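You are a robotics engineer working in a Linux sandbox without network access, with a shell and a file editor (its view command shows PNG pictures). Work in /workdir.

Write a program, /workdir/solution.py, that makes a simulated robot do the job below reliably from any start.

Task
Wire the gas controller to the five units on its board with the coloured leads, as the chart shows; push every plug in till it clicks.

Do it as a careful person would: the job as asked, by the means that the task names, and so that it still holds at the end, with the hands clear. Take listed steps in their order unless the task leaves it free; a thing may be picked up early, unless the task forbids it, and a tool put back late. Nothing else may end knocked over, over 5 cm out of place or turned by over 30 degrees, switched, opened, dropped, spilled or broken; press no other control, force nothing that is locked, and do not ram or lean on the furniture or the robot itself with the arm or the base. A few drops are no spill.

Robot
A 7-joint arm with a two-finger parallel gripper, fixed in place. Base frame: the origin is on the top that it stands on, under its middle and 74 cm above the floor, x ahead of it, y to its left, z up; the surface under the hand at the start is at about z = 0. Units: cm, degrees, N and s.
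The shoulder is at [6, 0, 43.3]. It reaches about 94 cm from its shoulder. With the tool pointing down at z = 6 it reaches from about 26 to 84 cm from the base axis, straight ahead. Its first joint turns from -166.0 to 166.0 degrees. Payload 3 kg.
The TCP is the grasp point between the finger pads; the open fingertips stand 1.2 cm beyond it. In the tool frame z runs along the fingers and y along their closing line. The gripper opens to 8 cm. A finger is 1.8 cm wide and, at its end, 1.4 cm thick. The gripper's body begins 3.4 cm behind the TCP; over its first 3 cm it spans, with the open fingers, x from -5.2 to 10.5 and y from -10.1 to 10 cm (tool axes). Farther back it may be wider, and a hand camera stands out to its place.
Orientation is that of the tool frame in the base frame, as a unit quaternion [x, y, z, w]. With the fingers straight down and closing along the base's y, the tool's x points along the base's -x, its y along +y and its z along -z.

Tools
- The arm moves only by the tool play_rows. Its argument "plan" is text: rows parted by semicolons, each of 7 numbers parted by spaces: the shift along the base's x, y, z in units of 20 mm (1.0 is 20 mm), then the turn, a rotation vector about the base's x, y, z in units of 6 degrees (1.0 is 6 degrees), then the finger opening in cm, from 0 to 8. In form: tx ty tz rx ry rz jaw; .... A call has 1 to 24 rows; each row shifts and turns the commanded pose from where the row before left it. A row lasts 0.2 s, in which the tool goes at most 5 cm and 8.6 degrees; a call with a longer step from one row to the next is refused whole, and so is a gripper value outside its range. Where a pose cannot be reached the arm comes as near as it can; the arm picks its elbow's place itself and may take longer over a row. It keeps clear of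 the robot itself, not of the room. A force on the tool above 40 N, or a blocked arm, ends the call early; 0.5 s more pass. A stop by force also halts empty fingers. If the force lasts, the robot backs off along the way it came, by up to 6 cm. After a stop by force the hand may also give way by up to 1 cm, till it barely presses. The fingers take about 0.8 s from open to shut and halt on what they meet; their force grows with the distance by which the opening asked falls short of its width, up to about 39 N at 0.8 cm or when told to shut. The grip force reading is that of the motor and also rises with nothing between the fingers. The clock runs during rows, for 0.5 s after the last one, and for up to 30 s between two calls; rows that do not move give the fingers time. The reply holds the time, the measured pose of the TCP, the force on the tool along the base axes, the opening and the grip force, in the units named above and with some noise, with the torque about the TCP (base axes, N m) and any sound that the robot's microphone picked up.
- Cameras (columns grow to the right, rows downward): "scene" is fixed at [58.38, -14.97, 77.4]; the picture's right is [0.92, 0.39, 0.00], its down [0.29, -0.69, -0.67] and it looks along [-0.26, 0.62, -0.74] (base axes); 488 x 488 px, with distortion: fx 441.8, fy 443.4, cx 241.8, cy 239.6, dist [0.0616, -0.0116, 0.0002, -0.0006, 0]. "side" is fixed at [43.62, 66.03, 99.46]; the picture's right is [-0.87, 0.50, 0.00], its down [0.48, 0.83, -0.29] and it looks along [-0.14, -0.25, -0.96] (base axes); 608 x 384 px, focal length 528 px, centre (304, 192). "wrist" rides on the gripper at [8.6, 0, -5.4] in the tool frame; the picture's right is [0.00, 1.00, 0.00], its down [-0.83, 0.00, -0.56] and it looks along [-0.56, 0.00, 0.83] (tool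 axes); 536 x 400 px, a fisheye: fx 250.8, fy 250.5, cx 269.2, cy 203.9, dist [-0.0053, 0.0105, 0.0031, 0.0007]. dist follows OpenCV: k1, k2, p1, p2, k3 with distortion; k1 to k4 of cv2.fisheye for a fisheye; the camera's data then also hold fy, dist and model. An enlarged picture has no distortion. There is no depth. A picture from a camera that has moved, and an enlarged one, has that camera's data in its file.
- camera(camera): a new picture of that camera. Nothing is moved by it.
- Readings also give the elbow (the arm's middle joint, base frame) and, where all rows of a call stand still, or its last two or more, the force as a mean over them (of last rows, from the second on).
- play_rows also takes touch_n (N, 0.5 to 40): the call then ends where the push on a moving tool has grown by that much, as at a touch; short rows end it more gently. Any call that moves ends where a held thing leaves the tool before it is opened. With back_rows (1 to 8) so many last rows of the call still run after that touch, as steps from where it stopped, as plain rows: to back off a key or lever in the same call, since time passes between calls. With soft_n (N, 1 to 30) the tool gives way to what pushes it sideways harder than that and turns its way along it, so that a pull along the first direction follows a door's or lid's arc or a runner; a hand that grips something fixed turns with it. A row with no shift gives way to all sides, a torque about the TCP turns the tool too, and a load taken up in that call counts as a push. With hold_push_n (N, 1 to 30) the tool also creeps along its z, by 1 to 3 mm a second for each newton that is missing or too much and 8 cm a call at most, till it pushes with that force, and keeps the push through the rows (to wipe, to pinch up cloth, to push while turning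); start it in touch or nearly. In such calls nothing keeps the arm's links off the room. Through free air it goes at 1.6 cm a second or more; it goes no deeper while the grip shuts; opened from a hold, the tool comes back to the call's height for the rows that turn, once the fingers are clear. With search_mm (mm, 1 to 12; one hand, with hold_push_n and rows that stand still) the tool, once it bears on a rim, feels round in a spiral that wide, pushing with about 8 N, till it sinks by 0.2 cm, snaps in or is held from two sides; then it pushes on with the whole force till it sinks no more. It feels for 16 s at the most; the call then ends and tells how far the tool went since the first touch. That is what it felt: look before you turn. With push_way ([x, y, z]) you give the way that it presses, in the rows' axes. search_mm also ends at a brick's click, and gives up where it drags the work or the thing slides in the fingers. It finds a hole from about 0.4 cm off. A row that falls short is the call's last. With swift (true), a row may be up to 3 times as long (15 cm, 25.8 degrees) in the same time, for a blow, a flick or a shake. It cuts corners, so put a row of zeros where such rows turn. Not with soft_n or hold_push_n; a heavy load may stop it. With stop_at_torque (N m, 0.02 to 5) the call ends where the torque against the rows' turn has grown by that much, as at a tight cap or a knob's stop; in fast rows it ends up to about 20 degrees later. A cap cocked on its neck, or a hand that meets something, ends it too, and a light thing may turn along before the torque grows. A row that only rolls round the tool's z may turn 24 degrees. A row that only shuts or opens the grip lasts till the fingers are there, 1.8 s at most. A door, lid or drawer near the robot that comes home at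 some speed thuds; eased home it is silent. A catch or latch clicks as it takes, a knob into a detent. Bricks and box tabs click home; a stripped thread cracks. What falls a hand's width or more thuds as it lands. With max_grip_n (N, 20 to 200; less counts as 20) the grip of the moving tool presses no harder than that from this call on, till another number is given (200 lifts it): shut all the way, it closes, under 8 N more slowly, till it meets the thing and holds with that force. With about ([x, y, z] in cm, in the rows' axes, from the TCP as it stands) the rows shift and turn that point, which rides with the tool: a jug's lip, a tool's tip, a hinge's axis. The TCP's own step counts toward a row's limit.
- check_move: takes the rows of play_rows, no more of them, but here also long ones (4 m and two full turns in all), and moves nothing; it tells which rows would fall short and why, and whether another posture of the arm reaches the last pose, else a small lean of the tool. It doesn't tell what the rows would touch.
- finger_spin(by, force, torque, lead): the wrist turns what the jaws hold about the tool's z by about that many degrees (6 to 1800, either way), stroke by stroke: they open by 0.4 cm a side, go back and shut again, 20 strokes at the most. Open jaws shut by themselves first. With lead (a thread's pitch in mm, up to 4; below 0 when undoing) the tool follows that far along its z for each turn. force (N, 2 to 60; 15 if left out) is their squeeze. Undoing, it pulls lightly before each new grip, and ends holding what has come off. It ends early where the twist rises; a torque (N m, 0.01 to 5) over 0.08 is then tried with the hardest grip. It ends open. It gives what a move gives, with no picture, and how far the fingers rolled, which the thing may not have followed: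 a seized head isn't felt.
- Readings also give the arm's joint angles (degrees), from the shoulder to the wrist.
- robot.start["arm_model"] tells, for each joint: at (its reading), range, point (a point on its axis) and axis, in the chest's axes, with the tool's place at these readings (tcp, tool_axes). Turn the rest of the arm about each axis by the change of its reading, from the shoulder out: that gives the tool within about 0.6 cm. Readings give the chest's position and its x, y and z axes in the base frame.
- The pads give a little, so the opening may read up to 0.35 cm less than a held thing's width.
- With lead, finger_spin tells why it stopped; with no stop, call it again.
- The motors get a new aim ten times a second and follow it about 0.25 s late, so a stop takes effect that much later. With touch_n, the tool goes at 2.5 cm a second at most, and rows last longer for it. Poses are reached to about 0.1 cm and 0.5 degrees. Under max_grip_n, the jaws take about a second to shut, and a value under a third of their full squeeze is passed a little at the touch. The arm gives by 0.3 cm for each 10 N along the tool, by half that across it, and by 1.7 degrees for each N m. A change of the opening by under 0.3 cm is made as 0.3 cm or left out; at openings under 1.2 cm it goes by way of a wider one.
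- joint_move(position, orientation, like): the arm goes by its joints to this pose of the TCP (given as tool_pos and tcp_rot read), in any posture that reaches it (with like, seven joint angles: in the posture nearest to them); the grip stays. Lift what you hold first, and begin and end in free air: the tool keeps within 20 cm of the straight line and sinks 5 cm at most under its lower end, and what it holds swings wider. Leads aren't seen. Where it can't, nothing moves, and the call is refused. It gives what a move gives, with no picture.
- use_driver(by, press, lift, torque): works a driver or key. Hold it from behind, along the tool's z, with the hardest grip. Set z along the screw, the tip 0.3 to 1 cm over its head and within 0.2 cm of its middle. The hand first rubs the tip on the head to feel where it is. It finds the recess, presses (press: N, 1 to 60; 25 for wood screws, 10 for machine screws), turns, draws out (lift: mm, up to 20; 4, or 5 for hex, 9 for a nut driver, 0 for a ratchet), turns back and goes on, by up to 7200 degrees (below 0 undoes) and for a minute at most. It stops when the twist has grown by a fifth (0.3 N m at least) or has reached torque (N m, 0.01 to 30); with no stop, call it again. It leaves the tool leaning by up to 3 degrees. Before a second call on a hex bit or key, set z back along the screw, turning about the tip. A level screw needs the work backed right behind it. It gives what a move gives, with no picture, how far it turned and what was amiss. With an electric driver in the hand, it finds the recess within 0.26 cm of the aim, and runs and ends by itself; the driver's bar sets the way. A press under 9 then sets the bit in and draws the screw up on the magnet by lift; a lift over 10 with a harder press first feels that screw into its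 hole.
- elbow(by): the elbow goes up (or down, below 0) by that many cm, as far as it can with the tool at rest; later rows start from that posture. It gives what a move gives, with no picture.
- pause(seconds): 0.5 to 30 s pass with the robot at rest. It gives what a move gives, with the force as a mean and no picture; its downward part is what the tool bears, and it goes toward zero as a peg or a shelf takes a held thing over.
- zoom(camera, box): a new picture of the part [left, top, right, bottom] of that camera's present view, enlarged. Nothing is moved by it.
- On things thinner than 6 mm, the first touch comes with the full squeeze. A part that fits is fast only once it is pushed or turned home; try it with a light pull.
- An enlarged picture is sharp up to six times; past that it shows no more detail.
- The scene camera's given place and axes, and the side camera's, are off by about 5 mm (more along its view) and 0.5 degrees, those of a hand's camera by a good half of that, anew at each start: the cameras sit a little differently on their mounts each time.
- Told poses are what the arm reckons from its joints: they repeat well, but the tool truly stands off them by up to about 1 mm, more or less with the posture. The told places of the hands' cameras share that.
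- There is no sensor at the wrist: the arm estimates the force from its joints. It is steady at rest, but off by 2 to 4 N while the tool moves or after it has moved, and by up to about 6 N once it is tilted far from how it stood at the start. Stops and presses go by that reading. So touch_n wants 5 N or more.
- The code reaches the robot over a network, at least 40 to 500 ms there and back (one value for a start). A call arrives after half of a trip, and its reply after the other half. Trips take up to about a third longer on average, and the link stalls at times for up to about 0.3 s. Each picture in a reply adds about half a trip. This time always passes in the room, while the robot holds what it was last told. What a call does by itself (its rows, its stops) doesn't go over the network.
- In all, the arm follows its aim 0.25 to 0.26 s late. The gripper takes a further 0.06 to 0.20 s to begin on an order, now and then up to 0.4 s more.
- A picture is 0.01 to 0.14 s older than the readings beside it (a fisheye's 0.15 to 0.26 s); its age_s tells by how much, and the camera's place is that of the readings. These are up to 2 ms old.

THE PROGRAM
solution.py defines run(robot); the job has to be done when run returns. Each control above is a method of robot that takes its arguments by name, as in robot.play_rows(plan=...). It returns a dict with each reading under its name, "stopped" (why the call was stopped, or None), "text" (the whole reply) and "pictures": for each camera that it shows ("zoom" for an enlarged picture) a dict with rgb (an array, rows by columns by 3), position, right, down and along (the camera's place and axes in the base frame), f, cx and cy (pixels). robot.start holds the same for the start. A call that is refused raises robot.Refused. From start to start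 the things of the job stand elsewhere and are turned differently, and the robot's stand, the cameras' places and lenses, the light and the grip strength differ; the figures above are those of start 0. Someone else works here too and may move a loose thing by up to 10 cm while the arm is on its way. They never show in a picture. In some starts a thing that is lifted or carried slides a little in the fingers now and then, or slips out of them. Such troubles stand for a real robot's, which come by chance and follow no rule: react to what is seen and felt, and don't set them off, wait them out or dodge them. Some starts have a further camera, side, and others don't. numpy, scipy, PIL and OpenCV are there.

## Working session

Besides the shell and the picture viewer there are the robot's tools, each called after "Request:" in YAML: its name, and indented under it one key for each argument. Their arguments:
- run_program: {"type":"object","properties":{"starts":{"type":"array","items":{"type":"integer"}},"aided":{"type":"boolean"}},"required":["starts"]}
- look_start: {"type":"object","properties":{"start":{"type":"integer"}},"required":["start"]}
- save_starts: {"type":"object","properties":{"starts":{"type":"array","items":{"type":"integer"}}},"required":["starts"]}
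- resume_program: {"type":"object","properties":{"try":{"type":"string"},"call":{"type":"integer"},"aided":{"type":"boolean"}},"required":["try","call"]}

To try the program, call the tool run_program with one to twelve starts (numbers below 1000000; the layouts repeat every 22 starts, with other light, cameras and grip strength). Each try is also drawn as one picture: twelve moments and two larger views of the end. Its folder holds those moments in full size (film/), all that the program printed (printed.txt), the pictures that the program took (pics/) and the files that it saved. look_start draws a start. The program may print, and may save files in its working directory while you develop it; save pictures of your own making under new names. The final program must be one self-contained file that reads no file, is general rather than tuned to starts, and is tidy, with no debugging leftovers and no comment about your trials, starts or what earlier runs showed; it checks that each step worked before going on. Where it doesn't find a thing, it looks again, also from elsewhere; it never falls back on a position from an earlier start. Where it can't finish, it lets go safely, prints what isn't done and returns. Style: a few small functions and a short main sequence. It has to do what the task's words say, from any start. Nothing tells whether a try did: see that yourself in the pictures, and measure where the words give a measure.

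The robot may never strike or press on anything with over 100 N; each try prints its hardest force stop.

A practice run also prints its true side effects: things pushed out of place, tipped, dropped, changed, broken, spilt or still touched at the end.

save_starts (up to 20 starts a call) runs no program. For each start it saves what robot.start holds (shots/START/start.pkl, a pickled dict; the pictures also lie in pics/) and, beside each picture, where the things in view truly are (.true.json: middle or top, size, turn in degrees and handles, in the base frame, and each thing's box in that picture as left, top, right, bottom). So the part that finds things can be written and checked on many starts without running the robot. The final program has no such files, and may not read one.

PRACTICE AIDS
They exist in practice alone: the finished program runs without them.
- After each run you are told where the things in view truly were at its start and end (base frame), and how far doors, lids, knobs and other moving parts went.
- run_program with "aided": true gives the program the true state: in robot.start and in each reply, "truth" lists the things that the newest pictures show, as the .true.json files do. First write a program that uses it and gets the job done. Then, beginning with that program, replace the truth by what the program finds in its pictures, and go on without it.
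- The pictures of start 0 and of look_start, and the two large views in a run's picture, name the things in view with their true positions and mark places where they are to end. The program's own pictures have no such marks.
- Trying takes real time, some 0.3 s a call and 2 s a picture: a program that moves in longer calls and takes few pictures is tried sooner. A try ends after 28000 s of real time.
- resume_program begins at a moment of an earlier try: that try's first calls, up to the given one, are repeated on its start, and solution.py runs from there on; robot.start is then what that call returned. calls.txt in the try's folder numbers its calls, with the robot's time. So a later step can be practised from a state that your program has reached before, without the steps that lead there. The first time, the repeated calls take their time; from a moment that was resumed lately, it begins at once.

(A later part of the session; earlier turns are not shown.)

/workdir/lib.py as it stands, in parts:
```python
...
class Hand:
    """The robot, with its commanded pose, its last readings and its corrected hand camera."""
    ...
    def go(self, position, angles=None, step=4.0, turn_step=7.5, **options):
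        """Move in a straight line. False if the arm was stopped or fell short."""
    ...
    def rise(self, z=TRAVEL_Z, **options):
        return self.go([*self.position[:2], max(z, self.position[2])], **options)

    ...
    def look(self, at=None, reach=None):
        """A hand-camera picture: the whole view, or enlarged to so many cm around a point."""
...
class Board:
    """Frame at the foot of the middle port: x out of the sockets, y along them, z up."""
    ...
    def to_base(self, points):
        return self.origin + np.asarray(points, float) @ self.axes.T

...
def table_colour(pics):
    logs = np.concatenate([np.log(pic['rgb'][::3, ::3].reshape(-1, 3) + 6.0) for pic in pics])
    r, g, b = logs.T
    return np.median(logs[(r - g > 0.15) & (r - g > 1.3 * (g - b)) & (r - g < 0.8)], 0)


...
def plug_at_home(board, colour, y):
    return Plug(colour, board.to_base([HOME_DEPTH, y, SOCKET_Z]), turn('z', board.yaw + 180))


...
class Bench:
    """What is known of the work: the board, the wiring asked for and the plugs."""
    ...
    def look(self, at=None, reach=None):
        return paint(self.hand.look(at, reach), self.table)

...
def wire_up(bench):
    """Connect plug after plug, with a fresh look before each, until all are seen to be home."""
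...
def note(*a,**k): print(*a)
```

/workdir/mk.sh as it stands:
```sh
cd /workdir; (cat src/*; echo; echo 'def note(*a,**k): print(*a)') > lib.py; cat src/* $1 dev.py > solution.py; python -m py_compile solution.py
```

Request:
run_program:
  starts: [1100,2204,3308,4409,5512,6614,7716,8817,9919,11020,12106,13218]

```text
start 1100: the program ran to its end; ended at 1452 s after 752 calls; force stops 0; side effects: none; picture: runs/046_start1100/film.png
truly, at the start (base frame, cm): white lead middle [26.8, 30.2, 0.3]; white plug middle [20.9, 7.3, 0.8], turned 173.0 degrees; white plug middle [33.0, 53.0, 0.8], turned -15.0 degrees; green lead middle [41.1, 33.9, 0.3]; green plug middle [37.8, 10.3, 0.8], turned 172.0 degrees; green plug middle [44.5, 57.6, 0.8], turned -8.0 degrees; blue lead middle [24.3, 40.7, 0.4]; blue plug middle [26.7, 17.0, 0.8], turned -173.0 degrees; blue plug middle [23.6, 64.6, 0.8], turned 0.0 degrees; red lead middle [32.2, 44.8, 0.3]; red plug middle [31.9, 20.9, 0.8], turned 179.0 degrees; red plug middle [32.6, 68.7, 0.8], turned -1.0 degrees; yellow lead middle [37.3, 42.3, 0.3]; yellow plug middle [36.1, 18.4, 0.8], turned 177.0 degrees; yellow plug middle [38.4, 66.2, 0.8], turned -3.0 degrees; wiring chart middle [-5.7, 48.9, 13.3], turned 92.0 degrees
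truly, at the end (base frame, cm): white lead middle [29.9, 34.0, 1.7]; white plug middle [21.1, 19.5, 3.4], turned -89.0 degrees; white plug middle [21.2, 41.9, 3.5], turned 92.0 degrees; green lead middle [33.6, 32.2, 1.8]; green plug middle [21.1, 28.4, 3.4], turned 89.0 degrees; green plug middle [21.2, 38.6, 3.5], turned 89.0 degrees; blue lead middle [30.8, 48.1, 1.9]; blue plug middle [21.2, 48.1, 3.4], turned 88.0 degrees; blue plug middle [21.2, 59.9, 3.4], turned 88.0 degrees; red lead middle [29.7, 51.8, 1.9]; red plug middle [21.1, 45.0, 3.4], turned 92.0 degrees; red plug middle [21.1, 67.4, 3.4], turned 88.0 degrees; yellow lead middle [32.6, 62.6, 1.6]; yellow plug middle [21.1, 51.4, 3.4], turned 90.0 degrees; yellow plug middle [21.1, 75.0, 3.4], turned 90.0 degrees
All five leads are connected.

start 2204: the program ran to its end; ended at 1053 s after 572 calls; force stops 0; side effects: none; picture: runs/046_start2204/film.png
truly, at the start (base frame, cm): white lead middle [56.8, -22.8, 0.4]; white plug middle [33.4, -23.2, 0.8], turned 99.0 degrees; white plug middle [80.4, -25.6, 0.8], turned -96.0 degrees; green lead middle [42.5, -44.2, 0.3]; green plug middle [18.6, -44.5, 0.8], turned 91.0 degrees; green plug middle [66.4, -44.0, 0.8], turned -89.0 degrees; blue lead middle [36.9, -22.6, 0.4]; blue plug middle [13.3, -19.0, 0.8], turned 77.0 degrees; blue plug middle [60.2, -28.0, 0.8], turned -110.0 degrees; red lead middle [50.5, -24.7, 0.4]; red plug middle [26.9, -23.9, 0.8], turned 81.0 degrees; red plug middle [73.9, -26.6, 0.8], turned -104.0 degrees; yellow lead middle [47.4, -33.1, 0.3]; yellow plug middle [23.9, -29.2, 0.8], turned 80.0 degrees; yellow plug middle [71.0, -37.1, 0.8], turned -99.0 degrees; wiring chart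 middle [46.2, 3.4, 13.3], turned -3.0 degrees
truly, at the end (base frame, cm): white lead middle [41.2, -29.4, 2.3]; white plug middle [24.6, -21.2, 3.4], turned 3.0 degrees; white plug middle [46.9, -21.2, 3.4], turned 3.0 degrees; green lead middle [37.5, -33.7, 1.7]; green plug middle [33.5, -21.1, 3.4], turned -1.0 degrees; green plug middle [43.6, -21.1, 3.4], turned 0.0 degrees; blue lead middle [59.2, -33.6, 3.0]; blue plug middle [53.1, -21.2, 3.4], turned -2.0 degrees; blue plug middle [65.1, -21.2, 3.4], turned 3.0 degrees; red lead middle [58.8, -31.7, 1.2]; red plug middle [50.0, -21.2, 3.4], turned -1.0 degrees; red plug middle [72.5, -21.2, 3.4], turned 0.0 degrees; yellow lead middle [64.1, -30.2, 1.7]; yellow plug middle [56.4, -21.2, 3.5], turned 0.0 degrees; yellow plug middle [79.9, -21.2, 3.4], turned -2.0 degrees
All five leads are connected.

start 3308: the program ran to its end; ended at 1255 s after 663 calls; force stops 0; side effects: none; picture: runs/046_start3308/film.png
truly, at the start (base frame, cm): white lead middle [33.4, 34.0, 0.4]; white plug middle [35.4, 10.1, 0.8], turned -177.0 degrees; white plug middle [30.2, 57.6, 0.8], turned 8.0 degrees; green lead middle [35.4, 40.3, 0.4]; green plug middle [24.6, 19.9, 0.8], turned 136.0 degrees; green plug middle [40.2, 63.5, 0.8], turned -9.0 degrees; blue lead middle [23.3, 45.6, 0.3]; blue plug middle [22.8, 21.7, 0.8], turned 176.0 degrees; blue plug middle [23.4, 69.5, 0.8], turned 0.0 degrees; red lead middle [32.5, 53.3, 0.3]; red plug middle [29.5, 29.7, 0.8], turned 179.0 degrees; red plug middle [35.2, 77.1, 0.8], turned -7.0 degrees; yellow lead middle [41.4, 51.5, 0.3]; yellow plug middle [40.0, 27.6, 0.8], turned 177.0 degrees; yellow plug middle [42.4, 75.4, 0.8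], turned 0.0 degrees; wiring chart middle [-4.2, 45.2, 13.3], turned 87.0 degrees
truly, at the end (base frame, cm): white lead middle [31.6, 33.5, 1.5]; white plug middle [21.1, 19.5, 3.4], turned 90.0 degrees; white plug middle [21.1, 41.8, 3.4], turned 92.0 degrees; green lead middle [33.6, 33.8, 1.6]; green plug middle [21.1, 28.5, 3.4], turned 89.0 degrees; green plug middle [21.1, 38.6, 3.4], turned 91.0 degrees; blue lead middle [33.0, 51.5, 1.5]; blue plug middle [21.2, 48.1, 3.4], turned 88.0 degrees; blue plug middle [21.1, 60.0, 3.4], turned 90.0 degrees; red lead middle [32.0, 54.2, 1.2]; red plug middle [21.2, 45.0, 3.4], turned 91.0 degrees; red plug middle [21.1, 67.5, 3.4], turned 91.0 degrees; yellow lead middle [32.6, 62.4, 1.6]; yellow plug middle [21.2, 51.4, 3.5], turned 90.0 degrees; yellow plug middle [21.1, 75.0, 3.4], turned 90.0 degrees
All five leads are connected.

start 4409: the program ran to its end; ended at 2019 s after 1436 calls; force stops 0; side effects: none; picture: runs/046_start4409/film.png
truly, at the start (base frame, cm): white lead middle [35.0, 39.9, 0.3]; white plug middle [37.2, 16.1, 0.8], turned -177.0 degrees; white plug middle [30.0, 63.2, 0.8], turned 15.0 degrees; green lead middle [37.4, 53.5, 0.3]; green plug middle [40.5, 29.8, 0.8], turned -173.0 degrees; green plug middle [34.3, 77.2, 0.8], turned 7.0 degrees; blue lead middle [26.6, 53.8, 0.4]; blue plug middle [25.6, 30.2, 0.8], turned -179.0 degrees; blue plug middle [28.5, 77.5, 0.8], turned 0.0 degrees; red lead middle [24.5, 43.2, 0.4]; red plug middle [23.9, 19.4, 0.8], turned -178.0 degrees; red plug middle [26.5, 67.0, 0.8], turned -9.0 degrees; yellow lead middle [30.5, 46.3, 0.3]; yellow plug middle [28.2, 22.5, 0.8], turned 174.0 degrees; yellow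 plug middle [32.9, 70.1, 0.8], turned -6.0 degrees; wiring chart middle [-4.5, 52.0, 13.3], turned 95.0 degrees
truly, at the end (base frame, cm): white lead middle [31.5, 38.1, 1.5]; white plug middle [21.1, 19.5, 3.4], turned 90.0 degrees; white plug middle [35.1, 61.4, 0.8], turned 4.0 degrees; green lead middle [37.7, 53.6, 0.3]; green plug middle [40.5, 29.8, 0.8], turned -172.0 degrees; green plug middle [34.3, 77.3, 0.8], turned 11.0 degrees; blue lead middle [32.6, 56.9, 1.6]; blue plug middle [21.1, 48.2, 3.4], turned 89.0 degrees; blue plug middle [21.1, 60.0, 3.4], turned 92.0 degrees; red lead middle [32.5, 56.8, 1.4]; red plug middle [21.2, 44.9, 3.4], turned 87.0 degrees; red plug middle [21.1, 67.5, 3.4], turned 91.0 degrees; yellow lead middle [31.3, 59.7, 2.1]; yellow plug middle [21.2, 51.3, 3.4], turned 87.0 degrees; yellow plug middle [21.1, 74.9, 3.4], turned 88.0 degrees
Not done: these leads are not fully connected: green, white

start 5512: the program ran to its end; ended at 1339 s after 637 calls; force stops 0; side effects: none; picture: runs/046_start5512/film.png
truly, at the start (base frame, cm): white lead middle [32.6, 38.2, 0.4]; white plug middle [30.2, 14.6, 0.8], turned -179.0 degrees; white plug middle [35.2, 61.9, 0.8], turned -2.0 degrees; green lead middle [35.5, 30.7, 0.3]; green plug middle [31.5, 7.1, 0.8], turned 170.0 degrees; green plug middle [39.3, 54.3, 0.8], turned -6.0 degrees; blue lead middle [25.1, 47.3, 0.3]; blue plug middle [24.8, 23.4, 0.8], turned 179.0 degrees; blue plug middle [25.3, 71.2, 0.8], turned -1.0 degrees; red lead middle [29.8, 44.6, 0.5]; red plug middle [33.0, 21.3, 0.8], turned -164.0 degrees; red plug middle [35.5, 66.7, 0.8], turned -32.0 degrees; yellow lead middle [32.6, 56.9, 0.4]; yellow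 plug middle [38.5, 34.0, 0.8], turned -174.0 degrees; yellow plug middle [26.6, 79.8, 0.8], turned 10.0 degrees
truly, at the end (base frame, cm): white lead middle [30.1, 35.4, 1.6]; white plug middle [21.1, 19.5, 3.4], turned 92.0 degrees; white plug middle [21.2, 41.9, 3.5], turned 93.0 degrees; green lead middle [33.6, 32.4, 1.6]; green plug middle [21.1, 28.5, 3.4], turned 89.0 degrees; green plug middle [21.2, 38.6, 3.5], turned 90.0 degrees; blue lead middle [33.4, 53.2, 1.6]; blue plug middle [21.2, 48.3, 3.4], turned 93.0 degrees; blue plug middle [21.1, 60.0, 3.4], turned 91.0 degrees; red lead middle [29.9, 52.2, 1.3]; red plug middle [21.1, 45.0, 3.4], turned 91.0 degrees; red plug middle [21.1, 67.5, 3.4], turned 89.0 degrees; yellow lead middle [29.3, 58.5, 2.1]; yellow plug middle [21.1, 51.3, 3.4], turned 88.0 degrees; yellow plug middle [21.1, 74.9, 3.4], turned 88.0 degrees
All five leads are connected.

start 6614: the program ran to its end; ended at 914 s after 461 calls; force stops 0; side effects: none; picture: runs/046_start6614/film.png
truly, at the start (base frame, cm): white lead middle [32.4, 34.7, 0.3]; white plug middle [30.4, 10.9, 0.8], turned 175.0 degrees; white plug middle [34.3, 58.5, 0.8], turned -5.0 degrees; green lead middle [45.1, 45.2, 0.3]; green plug middle [46.6, 21.4, 0.8], turned -176.0 degrees; green plug middle [43.6, 69.1, 0.8], turned 4.0 degrees; blue lead middle [24.8, 43.7, 0.3]; blue plug middle [24.7, 19.8, 0.8], turned 180.0 degrees; blue plug middle [24.9, 67.6, 0.8], turned 0.0 degrees; red lead middle [29.9, 43.9, 0.3]; red plug middle [28.2, 20.1, 0.8], turned 176.0 degrees; red plug middle [31.5, 67.8, 0.8], turned -4.0 degrees; yellow lead middle [39.0, 40.5, 0.3]; yellow plug middle [39.8, 16.6, 0.8],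 turned -178.0 degrees; yellow plug middle [38.1, 64.4, 0.8], turned 2.0 degrees
truly, at the end (base frame, cm): white lead middle [31.2, 34.0, 1.5]; white plug middle [21.1, 19.5, 3.4], turned 90.0 degrees; white plug middle [21.1, 41.8, 3.4], turned 91.0 degrees; green lead middle [33.6, 32.3, 1.6]; green plug middle [21.1, 28.5, 3.4], turned 89.0 degrees; green plug middle [21.1, 38.6, 3.4], turned 89.0 degrees; blue lead middle [33.2, 52.2, 1.5]; blue plug middle [21.2, 48.1, 3.4], turned 88.0 degrees; blue plug middle [21.1, 60.0, 3.4], turned 91.0 degrees; red lead middle [32.4, 54.5, 1.3]; red plug middle [21.2, 45.0, 3.4], turned 91.0 degrees; red plug middle [21.1, 67.5, 3.4], turned 89.0 degrees; yellow lead middle [32.6, 62.6, 1.6]; yellow plug middle [21.1, 51.4, 3.4], turned 92.0 degrees; yellow plug middle [21.2, 75.0, 3.4], turned 89.0 degrees
All five leads are connected.

start 7716: the program ran to its end; ended at 897 s after 481 calls; force stops 0; side effects: none; picture: runs/046_start7716/film.png
truly, at the start (base frame, cm): white lead middle [31.8, 34.2, 0.3]; white plug middle [28.2, 10.6, 0.8], turned 172.0 degrees; white plug middle [35.1, 57.8, 0.8], turned -8.0 degrees; green lead middle [45.7, 40.7, 0.3]; green plug middle [44.6, 16.8, 0.8], turned 177.0 degrees; green plug middle [46.8, 64.6, 0.8], turned -3.0 degrees; blue lead middle [24.8, 40.9, 0.3]; blue plug middle [25.2, 17.0, 0.8], turned -179.0 degrees; blue plug middle [24.5, 64.8, 0.8], turned 1.0 degrees; red lead middle [32.9, 42.5, 0.4]; red plug middle [34.5, 20.2, 0.8], turned 163.0 degrees; red plug middle [29.0, 65.0, 0.8], turned -7.0 degrees; yellow lead middle [38.6, 41.1, 0.3]; yellow plug middle [40.0, 17.2, 0.8], turned -177.0 degrees; yellow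 plug middle [37.2, 64.9, 0.8], turned 3.0 degrees; wiring chart middle [-4.1, 48.3, 13.3], turned 95.0 degrees
truly, at the end (base frame, cm): white lead middle [31.5, 33.6, 1.5]; white plug middle [21.1, 19.5, 3.4], turned 90.0 degrees; white plug middle [21.1, 41.8, 3.4], turned 91.0 degrees; green lead middle [33.6, 32.4, 1.6]; green plug middle [21.1, 28.5, 3.4], turned 89.0 degrees; green plug middle [21.1, 38.6, 3.4], turned 90.0 degrees; blue lead middle [33.1, 51.5, 1.5]; blue plug middle [21.2, 48.1, 3.4], turned 88.0 degrees; blue plug middle [21.1, 60.0, 3.4], turned 91.0 degrees; red lead middle [32.4, 54.4, 1.7]; red plug middle [21.1, 45.0, 3.4], turned 89.0 degrees; red plug middle [21.1, 67.5, 3.4], turned 89.0 degrees; yellow lead middle [32.6, 62.6, 1.7]; yellow plug middle [21.1, 51.4, 3.4], turned 90.0 degrees; yellow plug middle [21.1, 75.0, 3.4], turned 89.0 degrees
All five leads are connected.

start 8817: the program ran to its end; ended at 981 s after 487 calls; force stops 0; side effects: none; picture: runs/046_start8817/film.png
truly, at the start (base frame, cm): white lead middle [33.9, 32.9, 0.5]; white plug middle [38.6, 9.7, 0.8], turned -171.0 degrees; white plug middle [23.5, 53.4, 1.0], turned 41.0 degrees; green lead middle [45.3, 37.8, 0.3]; green plug middle [46.7, 13.9, 0.8], turned -177.0 degrees; green plug middle [43.9, 61.6, 0.8], turned 3.0 degrees; blue lead middle [24.1, 39.5, 0.3]; blue plug middle [22.8, 15.6, 0.8], turned 177.0 degrees; blue plug middle [25.4, 63.3, 0.8], turned -3.0 degrees; red lead middle [31.7, 41.8, 0.3]; red plug middle [31.8, 17.8, 0.8], turned -177.0 degrees; red plug middle [31.4, 65.7, 0.8], turned 4.0 degrees; yellow lead middle [39.9, 38.9, 0.3]; yellow plug middle [42.4, 15.2, 0.8],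 turned -174.0 degrees; yellow plug middle [37.3, 62.7, 0.8], turned 6.0 degrees; wiring chart middle [-5.4, 51.3, 13.3], turned 84.0 degrees
truly, at the end (base frame, cm): white lead middle [32.8, 31.2, 1.5]; white plug middle [21.1, 19.5, 3.4], turned 90.0 degrees; white plug middle [21.1, 41.9, 3.4], turned 92.0 degrees; green lead middle [33.6, 32.4, 1.6]; green plug middle [21.1, 28.5, 3.4], turned 90.0 degrees; green plug middle [21.1, 38.6, 3.4], turned 90.0 degrees; blue lead middle [33.5, 53.1, 1.5]; blue plug middle [21.2, 48.1, 3.4], turned 88.0 degrees; blue plug middle [21.1, 60.0, 3.4], turned 91.0 degrees; red lead middle [32.6, 55.1, 1.3]; red plug middle [21.1, 45.0, 3.4], turned 91.0 degrees; red plug middle [21.1, 67.5, 3.4], turned 90.0 degrees; yellow lead middle [32.7, 62.6, 1.7]; yellow plug middle [21.2, 51.4, 3.5], turned 91.0 degrees; yellow plug middle [21.1, 75.0, 3.4], turned 89.0 degrees
All five leads are connected.

start 9919: the program ran to its end; ended at 1072 s after 508 calls; force stops 0; side effects: none; picture: runs/046_start9919/film.png
truly, at the start (base frame, cm): white lead middle [25.9, 31.2, 0.3]; white plug middle [19.6, 8.2, 0.8], turned 167.0 degrees; white plug middle [31.5, 54.3, 0.8], turned -14.0 degrees; green lead middle [38.4, 54.6, 0.3]; green plug middle [41.5, 31.0, 0.8], turned -173.0 degrees; green plug middle [34.5, 78.1, 0.8], turned 8.0 degrees; blue lead middle [24.0, 39.0, 0.4]; blue plug middle [25.8, 15.6, 0.8], turned -167.0 degrees; blue plug middle [27.5, 62.4, 0.8], turned -9.0 degrees; red lead middle [31.1, 45.8, 0.3]; red plug middle [31.9, 21.9, 0.8], turned -179.0 degrees; red plug middle [30.6, 69.6, 0.8], turned 0.0 degrees; yellow lead middle [38.8, 45.6, 0.4]; yellow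 plug middle [38.7, 21.7, 0.8], turned -179.0 degrees; yellow plug middle [38.9, 69.5, 0.8], turned 6.0 degrees; wiring chart middle [-5.2, 49.2, 13.3], turned 84.0 degrees
truly, at the end (base frame, cm): white lead middle [28.9, 34.5, 2.7]; white plug middle [21.2, 19.6, 3.4], turned 93.0 degrees; white plug middle [21.2, 41.9, 3.4], turned -87.0 degrees; green lead middle [27.5, 40.8, 3.2]; green plug middle [21.1, 28.5, 3.4], turned 92.0 degrees; green plug middle [21.1, 38.6, 3.4], turned 91.0 degrees; blue lead middle [30.4, 49.1, 1.8]; blue plug middle [21.2, 48.2, 3.4], turned 89.0 degrees; blue plug middle [21.1, 60.0, 3.4], turned 90.0 degrees; red lead middle [32.6, 55.0, 1.3]; red plug middle [21.1, 44.9, 3.4], turned 88.0 degrees; red plug middle [21.1, 67.5, 3.4], turned 89.0 degrees; yellow lead middle [30.5, 60.1, 1.5]; yellow plug middle [21.1, 51.4, 3.4], turned 91.0 degrees; yellow plug middle [21.1, 75.0, 3.4], turned 89.0 degrees
All five leads are connected.

start 11020: the program ran to its end; ended at 1067 s after 521 calls; force stops 0; side effects: none; picture: runs/046_start11020/film.png
truly, at the start (base frame, cm): white lead middle [40.0, -31.5, 0.3]; white plug middle [16.1, -29.9, 0.8], turned 86.0 degrees; white plug middle [63.8, -33.0, 0.8], turned -93.0 degrees; green lead middle [54.5, -39.8, 0.4]; green plug middle [30.6, -39.9, 0.8], turned 86.0 degrees; green plug middle [78.3, -38.4, 0.8], turned -86.0 degrees; blue lead middle [44.1, -29.4, 0.7]; blue plug middle [21.9, -24.8, 0.8], turned 90.0 degrees; blue plug middle [65.1, -28.1, 0.9], turned -57.0 degrees; red lead middle [51.6, -25.5, 0.4]; red plug middle [28.2, -23.0, 0.8], turned 70.0 degrees; red plug middle [75.4, -25.7, 0.8], turned -92.0 degrees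; yellow lead middle [36.8, -40.4, 0.3]; yellow plug middle [13.2, -43.6, 0.8], turned 98.0 degrees; yellow plug middle [60.5, -37.3, 0.8], turned -82.0 degrees
truly, at the end (base frame, cm): white lead middle [31.8, -32.7, 1.4]; white plug middle [19.5, -21.1, 3.4], turned 1.0 degrees; white plug middle [41.8, -21.1, 3.4], turned 2.0 degrees; green lead middle [32.8, -33.7, 1.6]; green plug middle [28.5, -21.1, 3.4], turned -1.0 degrees; green plug middle [38.6, -21.2, 3.4], turned 0.0 degrees; blue lead middle [53.1, -33.5, 1.6]; blue plug middle [48.2, -21.1, 3.4], turned -1.0 degrees; blue plug middle [60.0, -21.2, 3.4], turned 2.0 degrees; red lead middle [54.1, -32.3, 1.6]; red plug middle [45.0, -21.2, 3.4], turned 1.0 degrees; red plug middle [67.4, -21.2, 3.4], turned -2.0 degrees; yellow lead middle [62.7, -32.6, 1.6]; yellow plug middle [51.4, -21.2, 3.4], turned 1.0 degrees; yellow plug middle [75.0, -21.1, 3.4], turned -1.0 degrees
All five leads are connected.

start 12106: the program ran to its end; ended at 1074 s after 584 calls; force stops 1, the hardest at 40 N; side effects: none; picture: runs/046_start12106/film.png
truly, at the start (base frame, cm): white lead middle [24.6, 35.1, 0.5]; white plug middle [27.4, 13.0, 0.8], turned -152.0 degrees; white plug middle [23.4, 57.6, 0.9], turned 25.0 degrees; green lead middle [43.6, 48.9, 0.3]; green plug middle [46.0, 25.1, 0.8], turned -168.0 degrees; green plug middle [44.1, 72.7, 0.8], turned -3.0 degrees; blue lead middle [28.6, 52.9, 0.5]; blue plug middle [42.8, 36.6, 0.8], turned -117.0 degrees; blue plug middle [25.3, 75.5, 0.8], turned -3.0 degrees; red lead middle [25.3, 44.3, 0.3]; red plug middle [21.2, 20.7, 0.8], turned 175.0 degrees; red plug middle [29.6, 67.9, 0.8], turned -7.0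 degrees; yellow lead middle [40.1, 41.1, 0.3]; yellow plug middle [41.4, 17.2, 0.8], turned -175.0 degrees; yellow plug middle [39.1, 65.1, 0.8], turned 3.0 degrees
truly, at the end (base frame, cm): white lead middle [30.1, 34.0, 1.5]; white plug middle [21.1, 19.5, 3.4], turned 90.0 degrees; white plug middle [21.2, 41.8, 3.4], turned 92.0 degrees; green lead middle [33.6, 32.3, 1.7]; green plug middle [21.1, 28.5, 3.4], turned 89.0 degrees; green plug middle [21.1, 38.6, 3.4], turned 89.0 degrees; blue lead middle [30.8, 49.9, 1.8]; blue plug middle [21.1, 48.1, 3.4], turned -92.0 degrees; blue plug middle [21.1, 60.0, 3.4], turned -90.0 degrees; red lead middle [31.4, 52.9, 1.8]; red plug middle [21.2, 44.9, 3.4], turned 88.0 degrees; red plug middle [21.1, 67.4, 3.4], turned 87.0 degrees; yellow lead middle [32.6, 62.6, 1.6]; yellow plug middle [21.1, 51.4, 3.4], turned 91.0 degrees; yellow plug middle [21.1, 75.0, 3.4], turned 88.0 degrees
All five leads are connected.

start 13218: the program ran to its end; ended at 1644 s after 1231 calls; force stops 0; side effects: none; picture: runs/046_start13218/film.png
truly, at the start (base frame, cm): white lead middle [34.6, 41.1, 0.3]; white plug middle [33.6, 17.2, 0.8], turned 178.0 degrees; white plug middle [35.6, 64.9, 0.8], turned -2.0 degrees; green lead middle [45.3, 45.1, 0.3]; green plug middle [43.4, 21.3, 0.8], turned 176.0 degrees; green plug middle [47.1, 68.9, 0.8], turned -4.0 degrees; blue lead middle [23.9, 55.2, 0.7]; blue plug middle [21.7, 31.3, 0.9], turned 94.0 degrees; blue plug middle [25.0, 79.1, 0.9], turned 37.0 degrees; red lead middle [28.2, 48.7, 0.3]; red plug middle [29.2, 24.8, 0.8], turned -178.0 degrees; red plug middle [27.2, 72.6, 0.8], turned 2.0 degrees; yellow lead middle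 [24.2, 35.0, 0.4]; yellow plug middle [24.4, 11.1, 0.8], turned -177.0 degrees; yellow plug middle [25.7, 58.7, 1.1], turned -7.0 degrees; wiring chart middle [-4.9, 53.8, 13.3], turned 92.0 degrees
truly, at the end (base frame, cm): white lead middle [31.9, 33.5, 1.8]; white plug middle [21.1, 19.5, 3.4], turned 90.0 degrees; white plug middle [21.2, 41.9, 3.4], turned 93.0 degrees; green lead middle [33.7, 32.8, 1.7]; green plug middle [21.2, 28.5, 3.4], turned 89.0 degrees; green plug middle [21.1, 38.6, 3.4], turned 90.0 degrees; blue lead middle [31.5, 50.3, 2.5]; blue plug middle [21.2, 48.3, 3.4], turned 93.0 degrees; blue plug middle [21.1, 60.0, 3.4], turned 89.0 degrees; red lead middle [31.9, 53.8, 1.3]; red plug middle [21.2, 45.0, 3.4], turned 91.0 degrees; red plug middle [21.1, 67.5, 3.4], turned 89.0 degrees; yellow lead middle [31.6, 60.5, 1.3]; yellow plug middle [21.2, 51.3, 3.4], turned 88.0 degrees; yellow plug middle [21.2, 74.9, 3.4], turned 87.0 degrees
All five leads are connected.
```

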